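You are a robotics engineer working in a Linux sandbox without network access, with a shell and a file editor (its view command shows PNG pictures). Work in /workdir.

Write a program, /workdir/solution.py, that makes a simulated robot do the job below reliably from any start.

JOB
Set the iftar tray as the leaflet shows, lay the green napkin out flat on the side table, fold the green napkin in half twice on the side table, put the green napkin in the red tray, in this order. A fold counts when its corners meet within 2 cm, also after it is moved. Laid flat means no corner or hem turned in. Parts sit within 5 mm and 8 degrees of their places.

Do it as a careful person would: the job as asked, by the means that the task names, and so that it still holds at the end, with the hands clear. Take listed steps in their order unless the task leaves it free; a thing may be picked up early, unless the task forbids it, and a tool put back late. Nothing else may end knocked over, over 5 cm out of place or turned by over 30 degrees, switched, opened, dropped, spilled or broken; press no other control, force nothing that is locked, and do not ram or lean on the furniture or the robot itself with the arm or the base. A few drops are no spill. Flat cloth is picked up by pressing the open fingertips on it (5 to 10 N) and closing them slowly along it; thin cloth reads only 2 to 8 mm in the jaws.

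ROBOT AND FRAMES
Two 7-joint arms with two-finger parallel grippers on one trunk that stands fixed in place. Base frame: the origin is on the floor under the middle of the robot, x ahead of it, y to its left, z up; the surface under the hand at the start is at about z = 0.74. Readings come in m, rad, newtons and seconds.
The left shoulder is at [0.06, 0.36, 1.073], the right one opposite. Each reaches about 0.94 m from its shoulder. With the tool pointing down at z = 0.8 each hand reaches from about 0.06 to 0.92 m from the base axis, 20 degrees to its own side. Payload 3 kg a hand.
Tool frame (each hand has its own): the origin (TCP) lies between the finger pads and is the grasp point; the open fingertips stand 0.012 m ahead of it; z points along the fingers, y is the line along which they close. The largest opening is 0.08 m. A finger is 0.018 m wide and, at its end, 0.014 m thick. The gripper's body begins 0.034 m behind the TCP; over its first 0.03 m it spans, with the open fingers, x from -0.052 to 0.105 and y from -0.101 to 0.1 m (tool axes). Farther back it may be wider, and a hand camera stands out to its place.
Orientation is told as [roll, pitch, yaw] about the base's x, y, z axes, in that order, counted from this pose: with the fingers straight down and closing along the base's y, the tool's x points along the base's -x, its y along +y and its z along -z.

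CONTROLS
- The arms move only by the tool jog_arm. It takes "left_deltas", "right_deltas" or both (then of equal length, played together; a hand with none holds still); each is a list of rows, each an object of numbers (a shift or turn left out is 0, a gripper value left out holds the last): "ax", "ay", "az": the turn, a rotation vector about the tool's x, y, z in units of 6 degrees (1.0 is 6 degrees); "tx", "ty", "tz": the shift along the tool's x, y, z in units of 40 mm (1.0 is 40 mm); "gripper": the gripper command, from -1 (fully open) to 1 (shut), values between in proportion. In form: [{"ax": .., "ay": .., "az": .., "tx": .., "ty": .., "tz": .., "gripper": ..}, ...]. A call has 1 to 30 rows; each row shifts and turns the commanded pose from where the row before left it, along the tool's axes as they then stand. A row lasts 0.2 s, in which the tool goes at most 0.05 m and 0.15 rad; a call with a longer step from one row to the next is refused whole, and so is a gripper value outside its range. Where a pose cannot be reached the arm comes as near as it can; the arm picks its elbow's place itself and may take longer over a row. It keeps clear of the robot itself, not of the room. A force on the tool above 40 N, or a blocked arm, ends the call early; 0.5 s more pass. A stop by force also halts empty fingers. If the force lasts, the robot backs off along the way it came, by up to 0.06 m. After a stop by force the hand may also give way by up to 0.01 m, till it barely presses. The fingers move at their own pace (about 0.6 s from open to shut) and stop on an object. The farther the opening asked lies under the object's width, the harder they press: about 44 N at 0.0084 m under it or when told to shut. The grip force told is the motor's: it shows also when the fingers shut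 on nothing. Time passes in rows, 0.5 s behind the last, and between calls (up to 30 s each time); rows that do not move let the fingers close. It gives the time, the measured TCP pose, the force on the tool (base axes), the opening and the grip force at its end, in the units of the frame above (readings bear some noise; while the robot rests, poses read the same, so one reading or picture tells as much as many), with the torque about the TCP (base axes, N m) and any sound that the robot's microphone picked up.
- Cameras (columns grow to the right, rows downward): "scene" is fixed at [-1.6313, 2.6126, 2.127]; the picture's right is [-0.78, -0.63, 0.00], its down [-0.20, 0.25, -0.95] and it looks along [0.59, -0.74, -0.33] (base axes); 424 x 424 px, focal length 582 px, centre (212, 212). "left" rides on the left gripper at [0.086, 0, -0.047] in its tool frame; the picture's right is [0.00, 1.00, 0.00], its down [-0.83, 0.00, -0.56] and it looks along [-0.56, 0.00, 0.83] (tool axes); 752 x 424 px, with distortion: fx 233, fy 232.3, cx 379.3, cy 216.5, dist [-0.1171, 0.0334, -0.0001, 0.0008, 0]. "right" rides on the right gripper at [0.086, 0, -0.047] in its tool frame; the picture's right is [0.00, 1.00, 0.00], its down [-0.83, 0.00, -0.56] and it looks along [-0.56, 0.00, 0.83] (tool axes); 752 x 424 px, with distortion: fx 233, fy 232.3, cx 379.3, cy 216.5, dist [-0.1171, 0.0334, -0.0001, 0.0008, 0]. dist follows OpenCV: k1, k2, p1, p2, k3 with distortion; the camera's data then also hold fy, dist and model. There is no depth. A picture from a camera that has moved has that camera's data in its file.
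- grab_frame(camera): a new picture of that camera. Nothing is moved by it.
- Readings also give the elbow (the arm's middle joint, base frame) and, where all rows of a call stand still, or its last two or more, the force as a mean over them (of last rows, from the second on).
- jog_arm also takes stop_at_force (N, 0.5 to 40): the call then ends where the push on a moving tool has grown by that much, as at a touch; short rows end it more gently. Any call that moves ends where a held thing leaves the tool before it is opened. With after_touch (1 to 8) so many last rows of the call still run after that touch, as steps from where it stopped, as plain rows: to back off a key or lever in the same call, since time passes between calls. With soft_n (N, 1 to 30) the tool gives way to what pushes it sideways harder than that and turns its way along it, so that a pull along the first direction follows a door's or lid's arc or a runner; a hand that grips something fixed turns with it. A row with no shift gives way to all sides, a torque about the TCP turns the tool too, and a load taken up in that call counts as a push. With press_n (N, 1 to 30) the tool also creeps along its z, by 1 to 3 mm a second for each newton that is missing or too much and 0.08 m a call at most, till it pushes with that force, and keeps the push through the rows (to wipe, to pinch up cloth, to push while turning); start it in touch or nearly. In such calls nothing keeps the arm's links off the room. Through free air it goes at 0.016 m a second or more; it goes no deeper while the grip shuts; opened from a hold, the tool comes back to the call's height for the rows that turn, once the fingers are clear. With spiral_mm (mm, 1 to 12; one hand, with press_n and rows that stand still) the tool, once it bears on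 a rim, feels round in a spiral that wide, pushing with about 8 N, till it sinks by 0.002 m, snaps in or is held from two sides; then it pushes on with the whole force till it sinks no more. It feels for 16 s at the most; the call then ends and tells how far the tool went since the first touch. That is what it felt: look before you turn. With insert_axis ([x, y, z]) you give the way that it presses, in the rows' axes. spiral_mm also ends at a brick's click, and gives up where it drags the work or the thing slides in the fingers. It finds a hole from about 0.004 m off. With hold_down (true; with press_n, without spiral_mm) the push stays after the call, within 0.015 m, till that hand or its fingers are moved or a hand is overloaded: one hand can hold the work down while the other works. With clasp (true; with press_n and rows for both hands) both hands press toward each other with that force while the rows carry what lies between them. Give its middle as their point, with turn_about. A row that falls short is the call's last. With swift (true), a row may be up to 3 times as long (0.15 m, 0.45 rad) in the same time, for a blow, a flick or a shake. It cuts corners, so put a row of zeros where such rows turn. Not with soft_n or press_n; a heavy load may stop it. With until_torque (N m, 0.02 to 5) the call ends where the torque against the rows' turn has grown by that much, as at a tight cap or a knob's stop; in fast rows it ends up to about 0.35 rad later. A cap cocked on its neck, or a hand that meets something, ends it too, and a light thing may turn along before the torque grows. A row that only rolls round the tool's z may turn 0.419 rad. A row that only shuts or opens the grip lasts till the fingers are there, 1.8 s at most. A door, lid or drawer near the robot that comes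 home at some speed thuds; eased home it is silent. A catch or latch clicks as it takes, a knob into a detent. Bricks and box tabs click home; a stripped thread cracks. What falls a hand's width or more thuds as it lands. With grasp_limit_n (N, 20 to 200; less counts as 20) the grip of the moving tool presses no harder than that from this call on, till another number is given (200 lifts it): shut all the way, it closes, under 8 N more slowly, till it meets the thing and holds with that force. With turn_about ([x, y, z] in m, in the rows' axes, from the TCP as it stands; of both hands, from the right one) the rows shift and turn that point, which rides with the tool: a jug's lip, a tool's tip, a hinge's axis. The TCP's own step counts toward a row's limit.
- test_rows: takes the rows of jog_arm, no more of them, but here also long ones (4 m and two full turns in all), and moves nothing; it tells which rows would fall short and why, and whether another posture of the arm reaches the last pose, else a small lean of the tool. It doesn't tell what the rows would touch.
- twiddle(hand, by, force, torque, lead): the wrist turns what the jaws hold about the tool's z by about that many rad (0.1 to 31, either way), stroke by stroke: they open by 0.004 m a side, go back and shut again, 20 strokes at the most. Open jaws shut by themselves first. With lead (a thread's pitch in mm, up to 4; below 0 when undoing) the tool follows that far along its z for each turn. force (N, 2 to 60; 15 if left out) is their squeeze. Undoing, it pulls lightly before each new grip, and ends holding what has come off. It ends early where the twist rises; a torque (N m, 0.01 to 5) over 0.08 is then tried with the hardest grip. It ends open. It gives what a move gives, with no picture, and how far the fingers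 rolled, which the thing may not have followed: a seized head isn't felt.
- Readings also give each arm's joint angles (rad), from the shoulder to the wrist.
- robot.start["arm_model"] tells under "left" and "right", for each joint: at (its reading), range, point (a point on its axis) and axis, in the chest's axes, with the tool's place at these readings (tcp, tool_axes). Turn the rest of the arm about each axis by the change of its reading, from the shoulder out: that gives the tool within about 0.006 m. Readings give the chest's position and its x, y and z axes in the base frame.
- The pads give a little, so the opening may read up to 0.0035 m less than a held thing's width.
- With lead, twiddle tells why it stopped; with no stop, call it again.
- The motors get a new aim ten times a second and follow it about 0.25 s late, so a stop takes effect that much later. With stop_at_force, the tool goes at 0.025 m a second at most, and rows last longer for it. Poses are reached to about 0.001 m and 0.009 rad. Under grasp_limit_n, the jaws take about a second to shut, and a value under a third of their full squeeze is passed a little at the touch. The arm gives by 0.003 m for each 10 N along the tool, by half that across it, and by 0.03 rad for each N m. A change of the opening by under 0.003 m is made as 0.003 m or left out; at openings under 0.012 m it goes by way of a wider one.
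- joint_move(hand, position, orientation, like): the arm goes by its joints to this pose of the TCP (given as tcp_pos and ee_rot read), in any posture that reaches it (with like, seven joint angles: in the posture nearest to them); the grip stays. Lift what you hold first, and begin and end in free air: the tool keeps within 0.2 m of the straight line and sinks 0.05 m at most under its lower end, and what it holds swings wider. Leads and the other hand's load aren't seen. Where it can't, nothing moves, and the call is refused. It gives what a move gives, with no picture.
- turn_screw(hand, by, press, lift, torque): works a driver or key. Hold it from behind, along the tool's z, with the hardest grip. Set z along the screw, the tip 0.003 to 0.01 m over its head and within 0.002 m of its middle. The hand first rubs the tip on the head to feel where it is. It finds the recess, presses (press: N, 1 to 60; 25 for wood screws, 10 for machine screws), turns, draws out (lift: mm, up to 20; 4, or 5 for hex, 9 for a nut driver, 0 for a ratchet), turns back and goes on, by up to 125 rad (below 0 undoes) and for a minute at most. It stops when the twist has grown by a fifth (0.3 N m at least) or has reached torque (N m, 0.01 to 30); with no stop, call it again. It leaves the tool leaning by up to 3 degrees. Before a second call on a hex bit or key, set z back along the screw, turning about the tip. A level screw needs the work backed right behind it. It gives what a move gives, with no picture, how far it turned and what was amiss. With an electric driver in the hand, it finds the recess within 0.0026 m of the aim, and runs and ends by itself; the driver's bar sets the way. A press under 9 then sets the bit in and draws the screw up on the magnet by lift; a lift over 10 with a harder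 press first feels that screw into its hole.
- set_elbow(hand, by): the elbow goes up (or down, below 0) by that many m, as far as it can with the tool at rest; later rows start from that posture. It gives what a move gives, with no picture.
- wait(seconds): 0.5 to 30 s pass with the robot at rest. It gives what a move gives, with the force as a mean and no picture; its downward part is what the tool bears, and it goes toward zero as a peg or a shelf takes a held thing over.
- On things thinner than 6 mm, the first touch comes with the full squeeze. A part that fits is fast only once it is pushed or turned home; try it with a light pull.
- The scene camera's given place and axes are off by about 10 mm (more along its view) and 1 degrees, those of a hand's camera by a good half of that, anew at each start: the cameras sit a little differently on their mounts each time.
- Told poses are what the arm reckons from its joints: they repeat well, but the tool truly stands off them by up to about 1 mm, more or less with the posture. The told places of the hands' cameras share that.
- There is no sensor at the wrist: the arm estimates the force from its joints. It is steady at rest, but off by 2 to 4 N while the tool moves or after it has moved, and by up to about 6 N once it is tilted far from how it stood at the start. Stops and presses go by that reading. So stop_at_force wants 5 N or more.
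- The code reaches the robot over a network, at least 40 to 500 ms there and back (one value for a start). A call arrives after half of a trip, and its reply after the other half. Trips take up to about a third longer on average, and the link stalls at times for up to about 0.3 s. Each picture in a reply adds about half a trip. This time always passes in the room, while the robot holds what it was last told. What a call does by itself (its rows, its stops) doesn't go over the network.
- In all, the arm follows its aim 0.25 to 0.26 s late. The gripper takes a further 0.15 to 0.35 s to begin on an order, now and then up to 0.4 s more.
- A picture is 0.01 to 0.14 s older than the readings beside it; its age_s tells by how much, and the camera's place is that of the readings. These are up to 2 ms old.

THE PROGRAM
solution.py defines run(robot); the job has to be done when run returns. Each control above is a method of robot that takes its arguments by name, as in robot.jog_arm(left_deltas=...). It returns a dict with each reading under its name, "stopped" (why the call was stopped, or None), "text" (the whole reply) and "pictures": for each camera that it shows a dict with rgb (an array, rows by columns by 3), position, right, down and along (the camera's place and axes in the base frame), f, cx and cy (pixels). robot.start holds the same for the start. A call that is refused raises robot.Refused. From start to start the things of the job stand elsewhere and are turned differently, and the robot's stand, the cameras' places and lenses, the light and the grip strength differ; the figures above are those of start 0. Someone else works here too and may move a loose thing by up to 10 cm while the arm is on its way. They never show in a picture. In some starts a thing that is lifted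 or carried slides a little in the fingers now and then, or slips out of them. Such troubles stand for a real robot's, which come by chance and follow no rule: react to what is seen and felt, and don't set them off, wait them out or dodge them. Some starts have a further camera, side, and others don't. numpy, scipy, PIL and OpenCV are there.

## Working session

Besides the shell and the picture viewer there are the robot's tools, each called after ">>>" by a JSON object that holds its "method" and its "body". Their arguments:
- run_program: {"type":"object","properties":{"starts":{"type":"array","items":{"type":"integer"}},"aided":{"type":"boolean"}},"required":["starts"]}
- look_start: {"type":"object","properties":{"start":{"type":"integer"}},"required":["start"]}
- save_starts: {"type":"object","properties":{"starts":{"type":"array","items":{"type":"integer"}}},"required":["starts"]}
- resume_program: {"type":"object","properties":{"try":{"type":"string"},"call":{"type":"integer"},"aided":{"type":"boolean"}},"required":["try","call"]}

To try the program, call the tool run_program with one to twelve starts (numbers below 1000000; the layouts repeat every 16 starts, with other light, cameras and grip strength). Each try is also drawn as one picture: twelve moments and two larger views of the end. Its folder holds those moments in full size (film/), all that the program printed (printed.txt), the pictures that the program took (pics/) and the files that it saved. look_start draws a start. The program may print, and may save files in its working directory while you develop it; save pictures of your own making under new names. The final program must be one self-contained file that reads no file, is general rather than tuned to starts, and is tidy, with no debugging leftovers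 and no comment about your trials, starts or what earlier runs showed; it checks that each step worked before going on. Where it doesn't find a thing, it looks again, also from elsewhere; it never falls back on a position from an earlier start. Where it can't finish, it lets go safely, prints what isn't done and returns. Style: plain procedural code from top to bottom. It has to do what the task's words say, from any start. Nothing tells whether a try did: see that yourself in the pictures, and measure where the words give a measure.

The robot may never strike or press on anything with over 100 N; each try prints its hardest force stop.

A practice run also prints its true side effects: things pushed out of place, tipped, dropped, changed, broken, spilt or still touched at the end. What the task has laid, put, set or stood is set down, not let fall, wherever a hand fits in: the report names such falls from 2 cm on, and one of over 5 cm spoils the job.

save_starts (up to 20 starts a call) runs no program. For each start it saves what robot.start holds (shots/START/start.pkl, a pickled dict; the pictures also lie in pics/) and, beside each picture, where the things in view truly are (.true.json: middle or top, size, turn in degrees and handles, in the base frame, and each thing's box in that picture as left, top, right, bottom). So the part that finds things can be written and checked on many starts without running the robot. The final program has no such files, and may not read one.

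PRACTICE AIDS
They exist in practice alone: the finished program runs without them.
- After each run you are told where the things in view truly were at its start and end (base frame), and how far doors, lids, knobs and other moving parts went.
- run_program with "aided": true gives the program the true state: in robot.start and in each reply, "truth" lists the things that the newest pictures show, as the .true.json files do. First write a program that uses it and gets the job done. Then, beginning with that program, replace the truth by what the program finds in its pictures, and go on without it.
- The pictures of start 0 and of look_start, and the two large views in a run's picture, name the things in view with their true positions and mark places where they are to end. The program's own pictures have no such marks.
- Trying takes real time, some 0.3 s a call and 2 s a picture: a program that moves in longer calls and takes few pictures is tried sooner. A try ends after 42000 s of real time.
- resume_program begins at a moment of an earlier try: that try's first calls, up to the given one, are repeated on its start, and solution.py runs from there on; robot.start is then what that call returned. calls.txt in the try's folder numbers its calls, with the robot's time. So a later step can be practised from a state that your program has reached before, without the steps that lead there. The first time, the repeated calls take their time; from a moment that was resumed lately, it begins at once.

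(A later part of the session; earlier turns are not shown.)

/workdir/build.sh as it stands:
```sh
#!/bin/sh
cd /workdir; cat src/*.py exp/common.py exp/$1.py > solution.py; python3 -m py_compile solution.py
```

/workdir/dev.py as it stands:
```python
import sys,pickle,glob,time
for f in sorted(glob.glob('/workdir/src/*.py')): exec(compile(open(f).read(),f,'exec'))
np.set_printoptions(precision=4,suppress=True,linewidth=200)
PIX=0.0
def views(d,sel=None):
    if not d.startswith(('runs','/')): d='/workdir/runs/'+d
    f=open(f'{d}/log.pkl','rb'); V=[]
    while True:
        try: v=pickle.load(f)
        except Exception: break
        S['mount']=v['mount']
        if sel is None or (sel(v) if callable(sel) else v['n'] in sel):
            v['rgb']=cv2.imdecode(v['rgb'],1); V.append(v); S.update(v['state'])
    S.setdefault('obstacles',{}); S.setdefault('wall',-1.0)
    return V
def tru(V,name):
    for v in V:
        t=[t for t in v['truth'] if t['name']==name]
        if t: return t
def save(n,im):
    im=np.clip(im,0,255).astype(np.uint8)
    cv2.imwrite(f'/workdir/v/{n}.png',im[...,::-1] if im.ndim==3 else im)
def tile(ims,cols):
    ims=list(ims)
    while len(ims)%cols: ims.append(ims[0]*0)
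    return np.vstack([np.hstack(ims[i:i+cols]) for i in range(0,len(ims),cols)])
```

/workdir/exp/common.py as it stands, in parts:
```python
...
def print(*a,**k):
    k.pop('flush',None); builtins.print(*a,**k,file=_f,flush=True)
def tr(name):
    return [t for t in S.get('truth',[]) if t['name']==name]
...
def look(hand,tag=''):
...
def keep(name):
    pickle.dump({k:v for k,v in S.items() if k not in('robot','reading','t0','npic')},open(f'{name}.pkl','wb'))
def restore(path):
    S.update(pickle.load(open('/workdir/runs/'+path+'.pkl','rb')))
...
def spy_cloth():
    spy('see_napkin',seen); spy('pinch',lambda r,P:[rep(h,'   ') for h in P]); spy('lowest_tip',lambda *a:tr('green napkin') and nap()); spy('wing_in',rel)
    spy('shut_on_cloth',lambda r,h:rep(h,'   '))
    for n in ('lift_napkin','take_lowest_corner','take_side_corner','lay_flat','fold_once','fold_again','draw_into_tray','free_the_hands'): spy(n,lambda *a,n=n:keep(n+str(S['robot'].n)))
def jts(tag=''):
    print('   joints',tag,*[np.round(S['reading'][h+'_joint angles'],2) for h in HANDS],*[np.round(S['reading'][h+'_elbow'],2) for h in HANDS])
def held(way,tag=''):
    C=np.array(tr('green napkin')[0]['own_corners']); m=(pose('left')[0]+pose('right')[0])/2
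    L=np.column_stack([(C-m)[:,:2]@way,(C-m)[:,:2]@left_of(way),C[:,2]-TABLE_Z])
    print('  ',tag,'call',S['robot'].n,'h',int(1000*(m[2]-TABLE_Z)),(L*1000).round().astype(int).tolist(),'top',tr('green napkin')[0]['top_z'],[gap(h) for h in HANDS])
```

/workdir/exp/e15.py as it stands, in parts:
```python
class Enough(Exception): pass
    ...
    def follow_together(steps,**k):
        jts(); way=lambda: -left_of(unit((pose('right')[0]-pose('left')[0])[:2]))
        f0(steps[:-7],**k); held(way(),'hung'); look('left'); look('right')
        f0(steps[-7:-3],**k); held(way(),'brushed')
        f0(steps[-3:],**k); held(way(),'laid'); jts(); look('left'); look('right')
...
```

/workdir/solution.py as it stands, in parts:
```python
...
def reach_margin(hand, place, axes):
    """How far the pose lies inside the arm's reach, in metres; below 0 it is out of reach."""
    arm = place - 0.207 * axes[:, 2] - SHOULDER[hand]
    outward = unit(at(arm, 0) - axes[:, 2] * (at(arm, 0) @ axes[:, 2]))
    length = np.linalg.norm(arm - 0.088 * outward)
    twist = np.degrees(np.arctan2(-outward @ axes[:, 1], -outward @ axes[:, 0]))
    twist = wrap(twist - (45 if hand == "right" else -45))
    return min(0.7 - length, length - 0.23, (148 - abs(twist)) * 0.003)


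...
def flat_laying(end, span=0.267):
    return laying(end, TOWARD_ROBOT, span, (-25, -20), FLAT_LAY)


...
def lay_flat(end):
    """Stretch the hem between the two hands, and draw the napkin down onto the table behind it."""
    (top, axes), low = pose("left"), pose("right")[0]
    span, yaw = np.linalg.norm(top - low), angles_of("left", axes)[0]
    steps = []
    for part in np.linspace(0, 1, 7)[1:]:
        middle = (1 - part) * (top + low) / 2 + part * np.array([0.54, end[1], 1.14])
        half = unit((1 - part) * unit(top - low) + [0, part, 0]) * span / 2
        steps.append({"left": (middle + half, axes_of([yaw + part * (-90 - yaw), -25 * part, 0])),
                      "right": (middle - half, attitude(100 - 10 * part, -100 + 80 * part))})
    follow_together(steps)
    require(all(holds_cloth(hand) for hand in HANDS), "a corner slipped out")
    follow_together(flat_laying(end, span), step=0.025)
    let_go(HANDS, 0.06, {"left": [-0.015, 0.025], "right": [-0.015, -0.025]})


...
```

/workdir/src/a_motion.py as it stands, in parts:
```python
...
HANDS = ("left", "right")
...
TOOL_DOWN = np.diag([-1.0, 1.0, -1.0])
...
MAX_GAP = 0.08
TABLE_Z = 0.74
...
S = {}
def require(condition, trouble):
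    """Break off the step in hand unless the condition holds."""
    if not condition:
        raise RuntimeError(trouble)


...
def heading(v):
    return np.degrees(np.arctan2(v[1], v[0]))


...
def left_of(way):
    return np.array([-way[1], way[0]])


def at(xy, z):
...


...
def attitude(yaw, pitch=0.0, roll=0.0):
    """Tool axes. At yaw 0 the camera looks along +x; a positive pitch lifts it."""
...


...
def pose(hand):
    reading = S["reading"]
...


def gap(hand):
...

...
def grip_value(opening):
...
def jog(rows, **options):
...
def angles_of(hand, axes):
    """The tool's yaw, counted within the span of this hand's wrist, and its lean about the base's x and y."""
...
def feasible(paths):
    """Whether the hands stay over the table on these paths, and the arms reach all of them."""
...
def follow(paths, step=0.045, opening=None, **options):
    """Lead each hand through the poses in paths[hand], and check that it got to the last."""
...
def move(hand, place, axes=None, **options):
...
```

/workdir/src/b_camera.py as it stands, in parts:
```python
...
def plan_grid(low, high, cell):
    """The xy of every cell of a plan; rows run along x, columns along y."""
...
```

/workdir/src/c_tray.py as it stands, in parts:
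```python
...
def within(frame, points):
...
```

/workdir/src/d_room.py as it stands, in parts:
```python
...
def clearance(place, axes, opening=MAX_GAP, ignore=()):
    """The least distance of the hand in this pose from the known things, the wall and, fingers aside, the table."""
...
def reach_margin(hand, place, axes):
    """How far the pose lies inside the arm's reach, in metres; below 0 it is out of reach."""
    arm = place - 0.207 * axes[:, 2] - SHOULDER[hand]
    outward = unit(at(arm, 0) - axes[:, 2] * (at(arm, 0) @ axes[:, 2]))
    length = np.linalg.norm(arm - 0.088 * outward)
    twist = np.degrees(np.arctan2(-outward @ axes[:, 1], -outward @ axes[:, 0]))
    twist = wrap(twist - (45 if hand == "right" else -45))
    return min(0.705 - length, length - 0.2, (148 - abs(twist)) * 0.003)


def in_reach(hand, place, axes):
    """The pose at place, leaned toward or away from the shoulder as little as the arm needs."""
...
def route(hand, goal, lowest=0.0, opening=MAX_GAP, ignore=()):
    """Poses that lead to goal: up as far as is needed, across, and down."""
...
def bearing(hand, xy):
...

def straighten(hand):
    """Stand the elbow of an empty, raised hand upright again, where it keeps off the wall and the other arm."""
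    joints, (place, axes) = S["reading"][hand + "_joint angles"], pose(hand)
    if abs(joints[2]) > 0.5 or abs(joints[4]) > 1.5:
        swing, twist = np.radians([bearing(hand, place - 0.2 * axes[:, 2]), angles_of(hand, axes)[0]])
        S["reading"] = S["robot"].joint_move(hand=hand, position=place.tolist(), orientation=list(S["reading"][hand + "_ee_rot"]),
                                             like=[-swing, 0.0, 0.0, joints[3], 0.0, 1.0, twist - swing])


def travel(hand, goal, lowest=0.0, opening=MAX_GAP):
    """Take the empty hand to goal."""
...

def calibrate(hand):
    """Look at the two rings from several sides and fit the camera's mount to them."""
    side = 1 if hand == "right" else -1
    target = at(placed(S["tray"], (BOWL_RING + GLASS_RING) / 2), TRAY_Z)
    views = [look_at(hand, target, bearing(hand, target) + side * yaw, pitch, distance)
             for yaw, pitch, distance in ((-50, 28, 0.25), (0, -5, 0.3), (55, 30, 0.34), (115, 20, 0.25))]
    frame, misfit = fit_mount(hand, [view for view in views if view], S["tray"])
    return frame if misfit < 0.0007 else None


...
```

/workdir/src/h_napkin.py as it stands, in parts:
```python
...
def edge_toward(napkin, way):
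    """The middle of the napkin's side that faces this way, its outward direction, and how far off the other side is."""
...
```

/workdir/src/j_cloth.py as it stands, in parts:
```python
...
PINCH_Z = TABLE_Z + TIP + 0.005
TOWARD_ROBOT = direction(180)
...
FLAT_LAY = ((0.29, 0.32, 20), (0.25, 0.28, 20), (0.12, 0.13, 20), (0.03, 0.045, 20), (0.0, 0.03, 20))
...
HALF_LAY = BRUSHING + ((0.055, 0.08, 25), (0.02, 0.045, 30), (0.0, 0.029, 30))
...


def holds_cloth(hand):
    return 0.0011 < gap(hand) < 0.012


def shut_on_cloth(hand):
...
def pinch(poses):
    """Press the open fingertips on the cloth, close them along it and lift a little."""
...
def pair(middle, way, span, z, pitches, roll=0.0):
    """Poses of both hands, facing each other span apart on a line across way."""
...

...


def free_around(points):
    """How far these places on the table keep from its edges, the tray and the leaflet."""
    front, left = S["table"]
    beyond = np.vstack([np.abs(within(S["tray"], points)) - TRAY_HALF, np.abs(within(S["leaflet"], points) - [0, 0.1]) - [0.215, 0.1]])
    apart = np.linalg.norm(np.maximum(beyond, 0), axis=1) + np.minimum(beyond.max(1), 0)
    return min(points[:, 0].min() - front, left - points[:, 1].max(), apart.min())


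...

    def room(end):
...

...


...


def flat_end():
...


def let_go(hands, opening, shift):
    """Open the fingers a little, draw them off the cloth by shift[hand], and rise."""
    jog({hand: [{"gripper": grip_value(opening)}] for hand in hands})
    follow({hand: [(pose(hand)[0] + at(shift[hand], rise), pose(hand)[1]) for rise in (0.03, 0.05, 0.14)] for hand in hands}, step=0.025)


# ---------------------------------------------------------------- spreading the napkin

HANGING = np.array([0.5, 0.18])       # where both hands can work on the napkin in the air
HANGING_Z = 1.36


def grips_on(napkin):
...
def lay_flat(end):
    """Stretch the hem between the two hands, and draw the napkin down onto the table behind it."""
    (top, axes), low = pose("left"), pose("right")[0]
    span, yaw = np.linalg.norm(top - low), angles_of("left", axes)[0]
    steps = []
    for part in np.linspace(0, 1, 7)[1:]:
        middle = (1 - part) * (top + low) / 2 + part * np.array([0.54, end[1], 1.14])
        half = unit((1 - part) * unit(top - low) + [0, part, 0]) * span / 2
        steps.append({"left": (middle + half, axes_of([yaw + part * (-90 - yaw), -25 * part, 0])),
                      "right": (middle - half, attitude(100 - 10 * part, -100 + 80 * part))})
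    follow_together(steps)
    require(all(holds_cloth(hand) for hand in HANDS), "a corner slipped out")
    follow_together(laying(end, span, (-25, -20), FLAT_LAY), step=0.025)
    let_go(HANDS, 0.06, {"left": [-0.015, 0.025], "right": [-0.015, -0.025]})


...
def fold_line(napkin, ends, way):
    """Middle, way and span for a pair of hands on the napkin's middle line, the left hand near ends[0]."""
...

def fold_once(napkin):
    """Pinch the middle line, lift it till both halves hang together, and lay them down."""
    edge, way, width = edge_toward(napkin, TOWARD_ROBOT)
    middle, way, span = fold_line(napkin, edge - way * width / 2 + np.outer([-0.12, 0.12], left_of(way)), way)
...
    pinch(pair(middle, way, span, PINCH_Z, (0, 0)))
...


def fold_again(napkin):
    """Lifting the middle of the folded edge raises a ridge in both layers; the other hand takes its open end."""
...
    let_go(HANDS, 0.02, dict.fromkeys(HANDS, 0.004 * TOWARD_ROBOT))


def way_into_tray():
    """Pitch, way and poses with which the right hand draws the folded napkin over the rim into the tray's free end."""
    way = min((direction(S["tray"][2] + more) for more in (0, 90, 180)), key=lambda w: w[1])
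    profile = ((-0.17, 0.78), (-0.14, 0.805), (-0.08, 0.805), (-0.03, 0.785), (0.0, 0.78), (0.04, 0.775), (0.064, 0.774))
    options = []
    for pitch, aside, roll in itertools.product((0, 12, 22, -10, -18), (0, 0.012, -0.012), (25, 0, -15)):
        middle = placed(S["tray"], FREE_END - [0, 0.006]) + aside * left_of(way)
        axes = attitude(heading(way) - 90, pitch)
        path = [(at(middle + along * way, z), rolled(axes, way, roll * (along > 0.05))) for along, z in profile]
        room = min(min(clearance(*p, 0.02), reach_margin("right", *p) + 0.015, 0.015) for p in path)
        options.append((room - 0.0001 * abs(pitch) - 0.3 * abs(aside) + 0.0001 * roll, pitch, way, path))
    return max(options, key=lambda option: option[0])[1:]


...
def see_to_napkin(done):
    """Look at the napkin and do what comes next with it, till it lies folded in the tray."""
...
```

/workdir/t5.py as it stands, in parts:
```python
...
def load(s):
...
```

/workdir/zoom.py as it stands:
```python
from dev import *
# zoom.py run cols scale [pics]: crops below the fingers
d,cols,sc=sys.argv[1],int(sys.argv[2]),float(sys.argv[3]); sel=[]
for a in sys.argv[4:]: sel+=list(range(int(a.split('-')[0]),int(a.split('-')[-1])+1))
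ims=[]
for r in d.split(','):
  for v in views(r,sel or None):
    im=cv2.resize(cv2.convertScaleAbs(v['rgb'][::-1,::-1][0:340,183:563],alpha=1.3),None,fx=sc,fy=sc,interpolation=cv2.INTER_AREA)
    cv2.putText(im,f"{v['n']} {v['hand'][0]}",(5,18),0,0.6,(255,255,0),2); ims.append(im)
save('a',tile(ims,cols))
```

```bash
cd /workdir
python3 - <<'E'
p='src/d_room.py'; s=open(p).read()
s=s.replace("min(0.7 - length, length - 0.23,","min(0.705 - length, length - 0.2,"); open(p,'w').write(s)
p='src/j_cloth.py'; s=open(p).read()
a=s.index('BRUSHING ='); b=s.index('def holds_cloth')
s=s[:a]+'''BRUSHING = ((0.23, 0.18, 25), (0.22, 0.15, 25), (0.18, 0.138, 25), (0.145, 0.128, 25), (0.1, 0.11, 25))
HALF_LAY = BRUSHING + ((0.055, 0.08, 25), (0.02, 0.045, 30), (0.0, 0.029, 30))
QUARTER_LAY = BRUSHING + ((0.055, 0.08, 20), (0.02, 0.045, 12), (0.0, 0.026, 5))


'''+s[b:]
a=s.index('def laying('); b=s.index('def free_around')
s=s[:a]+'''def laying(end, span, pitches, profile):
    return [pair(end - back * TOWARD_ROBOT, TOWARD_ROBOT, span, TABLE_Z + height, pitches, roll) for back, height, roll in profile]


'''+s[b:]
a=s.index('def best_end('); b=s.index('def let_go')
s=s[:a]+'''def best_end(width, span, pitches, profile):
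    """Where beside the tray a lay of cloth of this width should end, to leave cloth and arms the most room."""
    swept = np.array(list(itertools.product(np.linspace(0, profile[0][0] + 0.01, 7), np.linspace(-width / 2, width / 2, 7))))

    def room(end):
        reach = min(reach_margin(hand, *poses[hand]) for poses in laying(end, span, pitches, (profile[0], profile[-1])) for hand in HANDS)
        return min(free_around(end + swept), reach + 0.015, 0.04) + 0.1 * reach - 0.05 * end[1]

    return max(plan_grid([0.25, S["tray"][1] + 0.2], [0.46, S["tray"][1] + 0.46], 0.0125).reshape(-1, 2), key=room)


def best_laying(width, *manner):
    return laying(best_end(width, *manner), *manner)


def flat_end():
    return best_end(0.32, 0.267, (-25, -20), FLAT_LAY)


'''+s[b:]
s=s.replace('flat_laying(end, span)','laying(end, span, (-25, -20), FLAT_LAY)')
a=s.index('def fold_once'); b=s.index('def way_into_tray')
s=s[:a]+'''def fold_once(napkin):
    """Pinch the middle line, lift it till both halves hang together, and lay them down."""
    edge, way, width = edge_toward(napkin, TOWARD_ROBOT)
    middle, way, span = fold_line(napkin, edge - way * width / 2 + np.outer([-0.12, 0.12], left_of(way)), way)
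    lay = best_laying(0.31, span, (0, 0), HALF_LAY)
    pinch(pair(middle, way, span, PINCH_Z, (0, 0)))
    follow_together([pair(middle, way, span, 0.92, (0, 0), 10)] + lay, step=0.022)
    let_go(HANDS, 0.02, dict.fromkeys(HANDS, 0.025 * TOWARD_ROBOT))


def fold_again(napkin):
    """Lifting the middle of the folded edge raises a ridge in both layers; the other hand takes its open end."""
    edge, outward, width = edge_toward(napkin, TOWARD_ROBOT)
    middle, way, _ = fold_line(napkin, edge - np.outer([width - 0.025, 0.025], outward), -left_of(outward))
    middle, span = middle + 0.00775 * outward, width - 0.0345
    lay = best_laying(0.24, span + 0.003, (-8, -16), QUARTER_LAY)
    pinch({"right": pair(middle, way, span, PINCH_Z, (-22, -16))["right"]})
    move("right", *pair(middle, way, span, 0.79, (-22, -16))["right"], step=0.015)
    travel("left", pair(middle, way, span, 0.82, (-22, -16))["left"], 0.86, 0.05)
    move("left", *pair(middle, way, span, 0.758, (-22, -16))["left"], step=0.015)
    require(shut_on_cloth("left"), "the left hand missed the ridge")
    follow_together([pair(middle, way, span + 0.003, z, (-8, -16)) for z in (0.8, 0.92)] + lay, step=0.022)
    let_go(HANDS, 0.02, dict.fromkeys(HANDS, 0.004 * TOWARD_ROBOT))


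'''+s[b:]
open(p,'w').write(s)
E
cat > t11.py <<'E'
from dev import *
for s in (0,1,2,3,4,6,7,8,9,10,11,14):
    S.update(pickle.load(open(f'runs/037_start{s}/cal.pkl','rb'))); t=time.time(); out=[]
    for W,*m in ((.32,.267,(-25,-20),FLAT_LAY),(.31,.24,(0,0),HALF_LAY),(.24,.12,(-8,-16),QUARTER_LAY)):
        e=best_end(W,*m); st=laying(e,*m); swept = np.array(list(itertools.product(np.linspace(0,m[2][0][0], 7), np.linspace(-W / 2, W / 2, 7))))
        out.append(f"{e.round(3)} room {free_around(e+swept):.3f} reach {min(reach_margin(h,*p[h]) for p in st for h in HANDS):.3f} clear {min(clearance(*p[h],0.01) for p in st for h in HANDS):.3f}")
    print(s,*out,sep=' | ')
E
python3 t11.py
cat > exp/e17.py <<'E'
class Enough(Exception): pass
def main(robot):
    global spread,fold_again
    restore('037_start3/lay_flat128'); spy_cloth()
    def spread(*a): raise Enough
    def fold_again(napkin):
        keep('half'); print('HALF at',robot.n)
        edge, outward, width = edge_toward(napkin, TOWARD_ROBOT)
        middle, way, _ = fold_line(napkin, edge - np.outer([width - 0.025, 0.025], outward), -left_of(outward))
        middle, span = middle + 0.00775 * outward, width - 0.0345
        def show(tag):
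            look('left'); C=np.array(tr('green napkin')[0]['own_corners']); print(tag,(1000*np.column_stack([within(np.r_[middle,heading(way)],C[:,:2]),C[:,2]-.74])).round().astype(int).tolist(),gap('left'),gap('right'))
        lay = best_laying(0.24, span + 0.003, (-8, -16), QUARTER_LAY)
        travel("left", pair(middle, way, span+.04, 0.8, (-22, -16))["left"], 0.86, 0.07); show('flat')
        pinch({"right": pair(middle, way, span, PINCH_Z, (-22, -16))["right"]}); jts()
        move("left", *pair(middle, way, span, 0.77, (-22, -16))["left"]); show('pinched')
        for z,p in ((.79,-16),(.79,-2),(.81,4),(.83,4),(.79,-2)):
            move("right", *pair(middle, way, span, z, (-22, p))["right"], step=0.015); show((z,p))
        move("left", *pair(middle, way, span, 0.76, (-22, -16))["left"], step=0.015,opening=.05)
        shut_on_cloth('left'); show('shut')
        for z in (.8,.92): follow_together([pair(middle, way, span + 0.003, z, (-8, -16))], step=0.022); show(z)
        follow_together(lay,step=.022); held(TOWARD_ROBOT); jts(); look('left')
        let_go(HANDS, 0.02, dict.fromkeys(HANDS, 0.004 * TOWARD_ROBOT)); held(TOWARD_ROBOT); raise Enough
    done=set(); see_to_napkin(done); print('DONE',done)
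E
./build.sh e17
```

```text
0 | [0.413 0.078] room 0.047 reach 0.066 clear 0.002 | [0.45  0.065] room 0.041 reach 0.102 clear 0.007 | [0.45 0.04] room 0.051 reach 0.165 clear 0.017
1 | [0.375 0.092] room 0.046 reach 0.035 clear 0.008 | [0.438 0.08 ] room 0.044 reach 0.088 clear 0.007 | [0.438 0.042] room 0.041 reach 0.154 clear 0.013
2 | [0.4   0.054] room 0.040 reach 0.064 clear 0.004 | [0.45  0.054] room 0.045 reach 0.107 clear 0.007 | [0.45  0.017] room 0.043 reach 0.178 clear 0.025
3 | [0.388 0.306] room 0.050 reach 0.052 clear 0.008 | [0.425 0.293] room 0.047 reach 0.053 clear 0.007 | [0.413 0.256] room 0.049 reach 0.066 clear 0.011
4 | [0.375 0.144] room 0.041 reach 0.025 clear 0.002 | [0.425 0.094] room 0.046 reach 0.074 clear 0.007 | [0.425 0.056] room 0.044 reach 0.137 clear 0.012
6 | [0.413 0.249] room 0.036 reach 0.061 clear 0.004 | [0.45  0.249] room 0.041 reach 0.066 clear 0.007 | [0.438 0.211] room 0.047 reach 0.088 clear 0.012
7 | [0.438 0.194] room 0.040 reach 0.074 clear 0.008 | [0.45  0.194] room 0.045 reach 0.072 clear 0.007 | [0.45  0.157] room 0.042 reach 0.113 clear 0.011
8 | [0.45  0.134] room 0.035 reach 0.086 clear 0.008 | [0.45  0.147] room 0.043 reach 0.079 clear 0.007 | [0.45 0.11] room 0.048 reach 0.134 clear 0.027
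9 | [0.325 0.372] room 0.041 reach 0.050 clear 0.002 | [0.375 0.372] room 0.047 reach 0.026 clear 0.007 | [0.375 0.335] room 0.045 reach 0.036 clear 0.019
10 | [0.363 0.327] room 0.052 reach 0.049 clear 0.006 | [0.4   0.277] room 0.047 reach 0.034 clear 0.007 | [0.4   0.239] room 0.045 reach 0.056 clear 0.011
11 | [0.438 0.2  ] room 0.035 reach 0.072 clear 0.008 | [0.45  0.188] room 0.040 reach 0.072 clear 0.007 | [0.438 0.162] room 0.052 reach 0.106 clear 0.027
14 | [0.438 0.205] room 0.045 reach 0.069 clear 0.008 | [0.45  0.205] room 0.052 reach 0.071 clear 0.007 | [0.438 0.167] room 0.050 reach 0.104 clear 0.011
```

>>> {"method": "resume_program", "body": {"try": "037_start3", "call": 137, "aided": true}}

```text
start 3: the program ran to its end; ended at 237 s after 39 calls; force stops 0; side effects: none; picture: runs/042_start3/film.png
truly, at the start (base frame, m): red tray middle [0.422, -0.032, 0.748], turned 81.0 degrees; steel coaster middle [0.473, -0.321, 0.758], turned -86.0 degrees; tea glass middle [0.585, -0.429, 0.784], turned 171.0 degrees; glass cover middle [0.567, -0.225, 0.766], turned -114.0 degrees; date bowl middle [0.366, -0.252, 0.762], turned -86.0 degrees; date middle [0.482, -0.234, 0.759], turned -19.0 degrees; green napkin middle [0.476, 0.158, 0.759], its own corners [[0.447, 0.129, 0.741], [0.393, 0.172, 0.756], [0.443, 0.205, 0.754], [0.563, 0.099, 0.743]], 27% lying open; side table top [0.625, -0.065, 0.74], turned -90.0 degrees; red tray top [0.476, -0.041, 0.744], turned 81.0 degrees; iftar tray leaflet middle [0.801, -0.1, 0.873], turned -79.0 degrees; wooden board middle [0.446, -0.281, 0.745], turned -86.0 degrees
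truly, at the end (base frame, m): red tray middle [0.422, -0.032, 0.748], turned 81.0 degrees; steel coaster middle [0.473, -0.321, 0.758], turned -86.0 degrees; tea glass middle [0.585, -0.429, 0.784], turned 171.0 degrees; glass cover middle [0.567, -0.225, 0.766], turned -114.0 degrees; date bowl middle [0.366, -0.252, 0.762], turned -86.0 degrees; date middle [0.265, -0.238, 0.749], turned -84.0 degrees; date middle [0.482, -0.234, 0.759], turned -19.0 degrees; date middle [0.272, -0.334, 0.749], turned -85.0 degrees; green napkin middle [0.492, 0.291, 0.742], its own corners [[0.564, 0.44, 0.742], [0.563, 0.446, 0.741], [0.563, 0.141, 0.741], [0.563, 0.137, 0.741]], 51% lying open; side table top [0.625, -0.065, 0.74], turned -90.0 degrees; red tray top [0.476, -0.041, 0.744], turned 81.0 degrees; wooden board middle [0.446, -0.281, 0.745], turned -86.0 degrees
```

```bash
cd /workdir; grep -v '\[pic' runs/042_start3/log.txt | cut -c1-200 ; python3 zoom.py 042_start3 5 0.8 1-15
```

```text
    elbow 1 [-0.0391, -0.5559, 1.3152] ['main', 'see_to_napkin', 'park', 'travel']
see_napkin call 10 t 187.1: left [0.5175 0.2555] -> {..}
   area 0.976 True [0.528 0.307 1.736] [305. 302.] [ 9.  4. 10.  4.]
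   napkin [[0.669, 0.462, 0.741], [0.366, 0.453, 0.741], [0.379, 0.153, 0.741], [0.683, 0.159, 0.741]] 0.98 0.748
   dist [300, 303, 303, 304, 423, 432]
pinch call 20 t 207.3: {..} -> None
    call 20 t 207.3 128 None [0.518  0.4269 0.7744] [-86.6  -0.3   0.2] F [-0.8  0.2  0.4] gap 0.0021 3.9
    call 20 t 207.3 128 None [0.5312 0.1866 0.771 ] [93.1 -0.5  0.4] F [ 0.4 -1.6 -0.9] gap 0.0021 8.7
fold_once call 26 t 220.6: {..} -> None
    ! 32 test_rows left hand would fall short: row 1, 2, 3 (row 1: the arm would meet the robot's body; short by 0.021 m and 0.035 rad; another posture of the arm reaches the last pose)
With the napkin: a pose is out of reach.
    ! 39 test_rows left hand would fall short: row 1, 2 (row 1: the arm would meet the robot's body; short by 0.014 m and 0.0 rad; another posture of the arm reaches the last pose)
EXC RuntimeError('a pose is out of reach') [('main', 1466), ('see_to_napkin', 1358), ('g', 1417), ('free_the_hands', 1324), ('move', 159), ('follow', 143), ('require', 23)]Traceback (most recent call last):
  File "/workdir/zoom.py", line 10, in <module>
    save('a',tile(ims,cols))
             ~~~~^^^^^^^^^^
  File "/workdir/dev.py", line 26, in tile
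    return np.vstack([np.hstack(ims[i:i+cols]) for i in range(0,len(ims),cols)])
           ~~~~~~~~~^^^^^^^^^^^^^^^^^^^^^^^^^^^^^^^^^^^^^^^^^^^^^^^^^^^^^^^^^^^^
    return _nx.concatenate(arrs, 0, dtype=dtype, casting=casting)
           ~~~~~~~~~~~~~~~^^^^^^^^^^^^^^^^^^^^^^^^^^^^^^^^^^^^^^^
ValueError: need at least one array to concatenate
```

View /workdir/v/a.png

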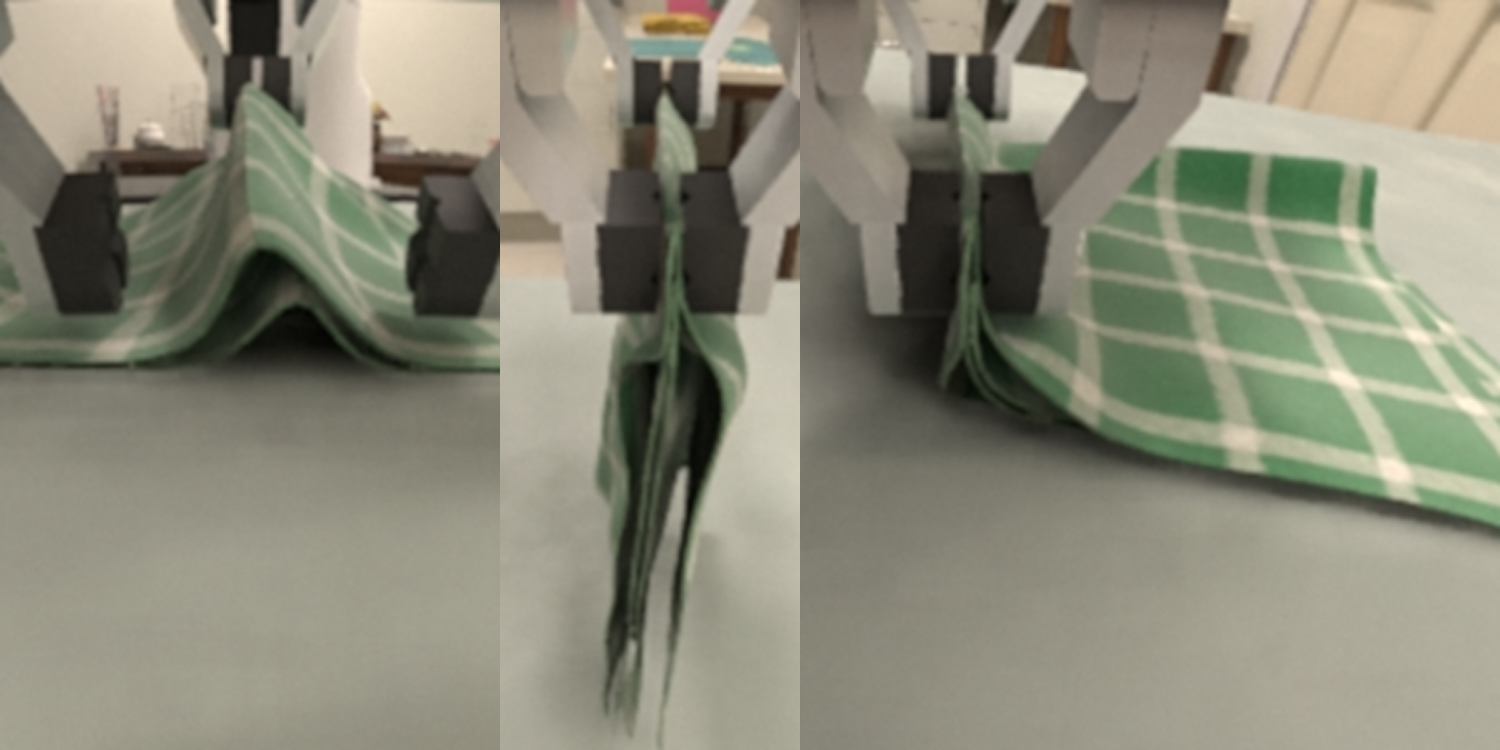

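```bash
cd /workdir && python3 - <<'E'
p='src/d_room.py'; s=open(p).read()
a=s.index('def straighten('); b=s.index('def calibrate(')
s=s[:a]+'''def swing_to(hand, place, axes):
    """Go to a pose in free air by the joints, ending with the elbow upright."""
    swing, twist = np.radians([bearing(hand, place - 0.2 * axes[:, 2]), angles_of(hand, axes)[0]])
    S["reading"] = S["robot"].joint_move(
        hand=hand, position=place.tolist(), orientation=Rotation.from_matrix(axes @ TOOL_DOWN).as_euler("xyz").tolist(),
        like=[-swing, 0.0, 0.0, 2.2, 0.0, 1.0, twist - swing])
    require(not S["reading"]["stopped"], "a move by the joints was stopped")


def straighten(hand):
    """Stand the elbow of an empty, raised hand upright again, where it keeps off the wall and the other arm."""
    joints = S["reading"][hand + "_joint angles"]
    if pose(hand)[0][2] > 0.95 and (abs(joints[2]) > 0.5 or abs(joints[4]) > 1.5):
        swing_to(hand, *pose(hand))


def travel(hand, goal, lowest=0.0, opening=MAX_GAP):
    """Take the empty hand to goal."""
    straighten(hand)
    follow({hand: route(hand, goal, lowest, opening)}, opening=opening)


def park(hand):
    """Take the empty hand out of the other's way."""
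    y, yaw = (0.62, -45) if hand == "left" else (min(-0.38, S["tray"][1] - 0.36), 30)
    goal = np.array([0.42, y, 1.05]), attitude(yaw)
    if np.linalg.norm(pose(hand)[0] - goal[0]) > 0.02:
        try:
            move(hand, *in_reach(hand, at(pose(hand)[0], max(pose(hand)[0][2], 0.98)), pose(hand)[1]))
            travel(hand, goal, 1.0)
        except RuntimeError:
            require(pose(hand)[0][2] > 0.86, f"the {hand} arm is stuck")
            swing_to(hand, *goal)
    straighten(hand)


'''+s[b:]
open(p,'w').write(s)
p='src/j_cloth.py'; s=open(p).read()
a=s.index('def let_go('); b=s.index('# ---------------------------------------------------------------- spreading')
s=s[:a]+'''def let_go(hands, opening, shift):
    """Open the fingers a little, draw them off the cloth by shift[hand], and rise."""
    jog({hand: [{"gripper": grip_value(opening)}] for hand in hands})
    paths = {}
    for hand in hands:
        place, axes = pose(hand)
        level = attitude(angles_of(hand, axes)[0], -12)
        paths[hand] = [(place + at(shift[hand], 0.03), axes), (place + at(shift[hand], 0.05), axes), in_reach(hand, at(place, 0.96), level)]
    follow(paths if feasible(paths) else {hand: path[:2] for hand, path in paths.items()}, step=0.025)


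'''+s[b:]
open(p,'w').write(s)
E
./build.sh e17
```

```text
(no output)
```

>>> {"method": "resume_program", "body": {"try": "037_start3", "call": 137, "aided": true}}

```text
start 3: the program ran to its end; ended at 290 s after 89 calls; force stops 0; side effects: none; picture: runs/043_start3/film.png
truly, at the start (base frame, m): red tray middle [0.422, -0.032, 0.748], turned 81.0 degrees; steel coaster middle [0.473, -0.321, 0.758], turned -86.0 degrees; tea glass middle [0.585, -0.429, 0.784], turned 171.0 degrees; glass cover middle [0.567, -0.225, 0.766], turned -114.0 degrees; date bowl middle [0.366, -0.252, 0.762], turned -86.0 degrees; date middle [0.482, -0.234, 0.759], turned -19.0 degrees; green napkin middle [0.476, 0.158, 0.759], its own corners [[0.447, 0.129, 0.741], [0.393, 0.172, 0.756], [0.443, 0.205, 0.754], [0.563, 0.099, 0.743]], 27% lying open; side table top [0.625, -0.065, 0.74], turned -90.0 degrees; red tray top [0.476, -0.041, 0.744], turned 81.0 degrees; iftar tray leaflet middle [0.801, -0.1, 0.873], turned -79.0 degrees; wooden board middle [0.446, -0.281, 0.745], turned -86.0 degrees
truly, at the end (base frame, m): red tray middle [0.422, -0.032, 0.748], turned 81.0 degrees; steel coaster middle [0.473, -0.321, 0.758], turned -86.0 degrees; tea glass middle [0.585, -0.429, 0.784], turned 171.0 degrees; glass cover middle [0.567, -0.225, 0.766], turned -114.0 degrees; date bowl middle [0.366, -0.252, 0.762], turned -86.0 degrees; date middle [0.265, -0.238, 0.749], turned -84.0 degrees; date middle [0.482, -0.234, 0.759], turned -19.0 degrees; date middle [0.272, -0.334, 0.749], turned -85.0 degrees; green napkin middle [0.48, 0.288, 0.743], its own corners [[0.547, 0.427, 0.742], [0.545, 0.433, 0.741], [0.545, 0.148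, 0.741], [0.543, 0.146, 0.741]], 46% lying open; side table top [0.625, -0.065, 0.74], turned -90.0 degrees; red tray top [0.476, -0.041, 0.744], turned 81.0 degrees
```

```bash
cd /workdir; grep -v '\[pic' runs/043_start3/log.txt | tail -n +8 | cut -c1-200 ; rm v/a.png; python3 zoom.py 043_start3 5 0.8 1-15
```

```text
    call 24 t 209.8 157 None [0.5311 0.1871 0.7718] [93.4 -0.1  0.2] F [ 0.5  1.1 -1.4] gap 0.0018 30.9
    ! 29 test_rows left hand would fall short: row 6, 7 (row 6: joint 5, 6 at its end (1 is at the shoulder); short by 0.014 m and 0.052 rad; another posture of the arm reaches the last pose)
fold_once call 31 t 221.8: {..} -> None
    ! 37 test_rows left hand would fall short: row 3, 4 (row 3: joint 1, 5 at its end (1 is at the shoulder); short by 0.021 m and 0.017 rad; another posture of the arm reaches the last pose)
With the napkin: the left arm is stuck.
    ! 48 test_rows left hand would fall short: row 2, 3 (row 2: joint 1, 5 at its end (1 is at the shoulder); short by 0.036 m and 0.07 rad; another posture of the arm reaches the last pose)
free_the_hands call 49 t 243.1: -> None
see_napkin call 52 t 246.4: left [0.5304 0.3078] -> {..}
   area 0.514 True [ 0.491  0.291 89.474] [306. 156.] [4. 2. 8. 7.]
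   napkin [[0.567, 0.44, 0.742], [0.565, 0.445, 0.741], [0.563, 0.14, 0.741], [0.563, 0.137, 0.741]] 0.52 0.753
   dist [3, 5, 300, 303, 305, 308]
HALF at 52
flat [[152, -83, 2], [157, -81, 1], [-148, -81, 1], [-151, -81, 1]] 0.0699 0.0801
pinch call 62 t 269.1: {..} -> None
    call 62 t 269.1 567 None [0.4226 0.2872 0.7715] [ -0.2  -0.3 -15.8] F [ 1.1  0.4 -3.9] gap 0.0034 8.3
   joints  [-0.36  0.59  0.49  2.05 -0.28  0.97 -2.83] [ 0.7   1.06  0.54  1.36 -0.98  0.88  1.64] [0.29 0.41 1.29] [ 0.27 -0.13  1.16]
pinched [[145, -67, 2], [151, -65, 1], [-147, -69, 1], [-149, -66, 1]] 0.0699 0.0034
(0.79, -16) [[141, -64, 2], [147, -62, 1], [-141, -63, 1], [-143, -61, 1]] 0.0699 0.0034
(0.79, -2) [[139, -63, 2], [145, -61, 1], [-140, -62, 1], [-141, -60, 1]] 0.0699 0.0034
    ! 72 test_rows right hand would fall short: row 1 (row 1: the arm would meet the other arm; short by 0.019 m and 0.105 rad; no clear posture reaches the last pose from here; it does with the tool 
With the napkin: a pose is out of reach.
EXC Refused('it found no way there; nothing moved') [('main', 1480), ('see_to_napkin', 1372), ('g', 1431), ('free_the_hands', 1342), ('park', 544), ('travel', 533), ('straighten', 528), ('swing_to', 5
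```

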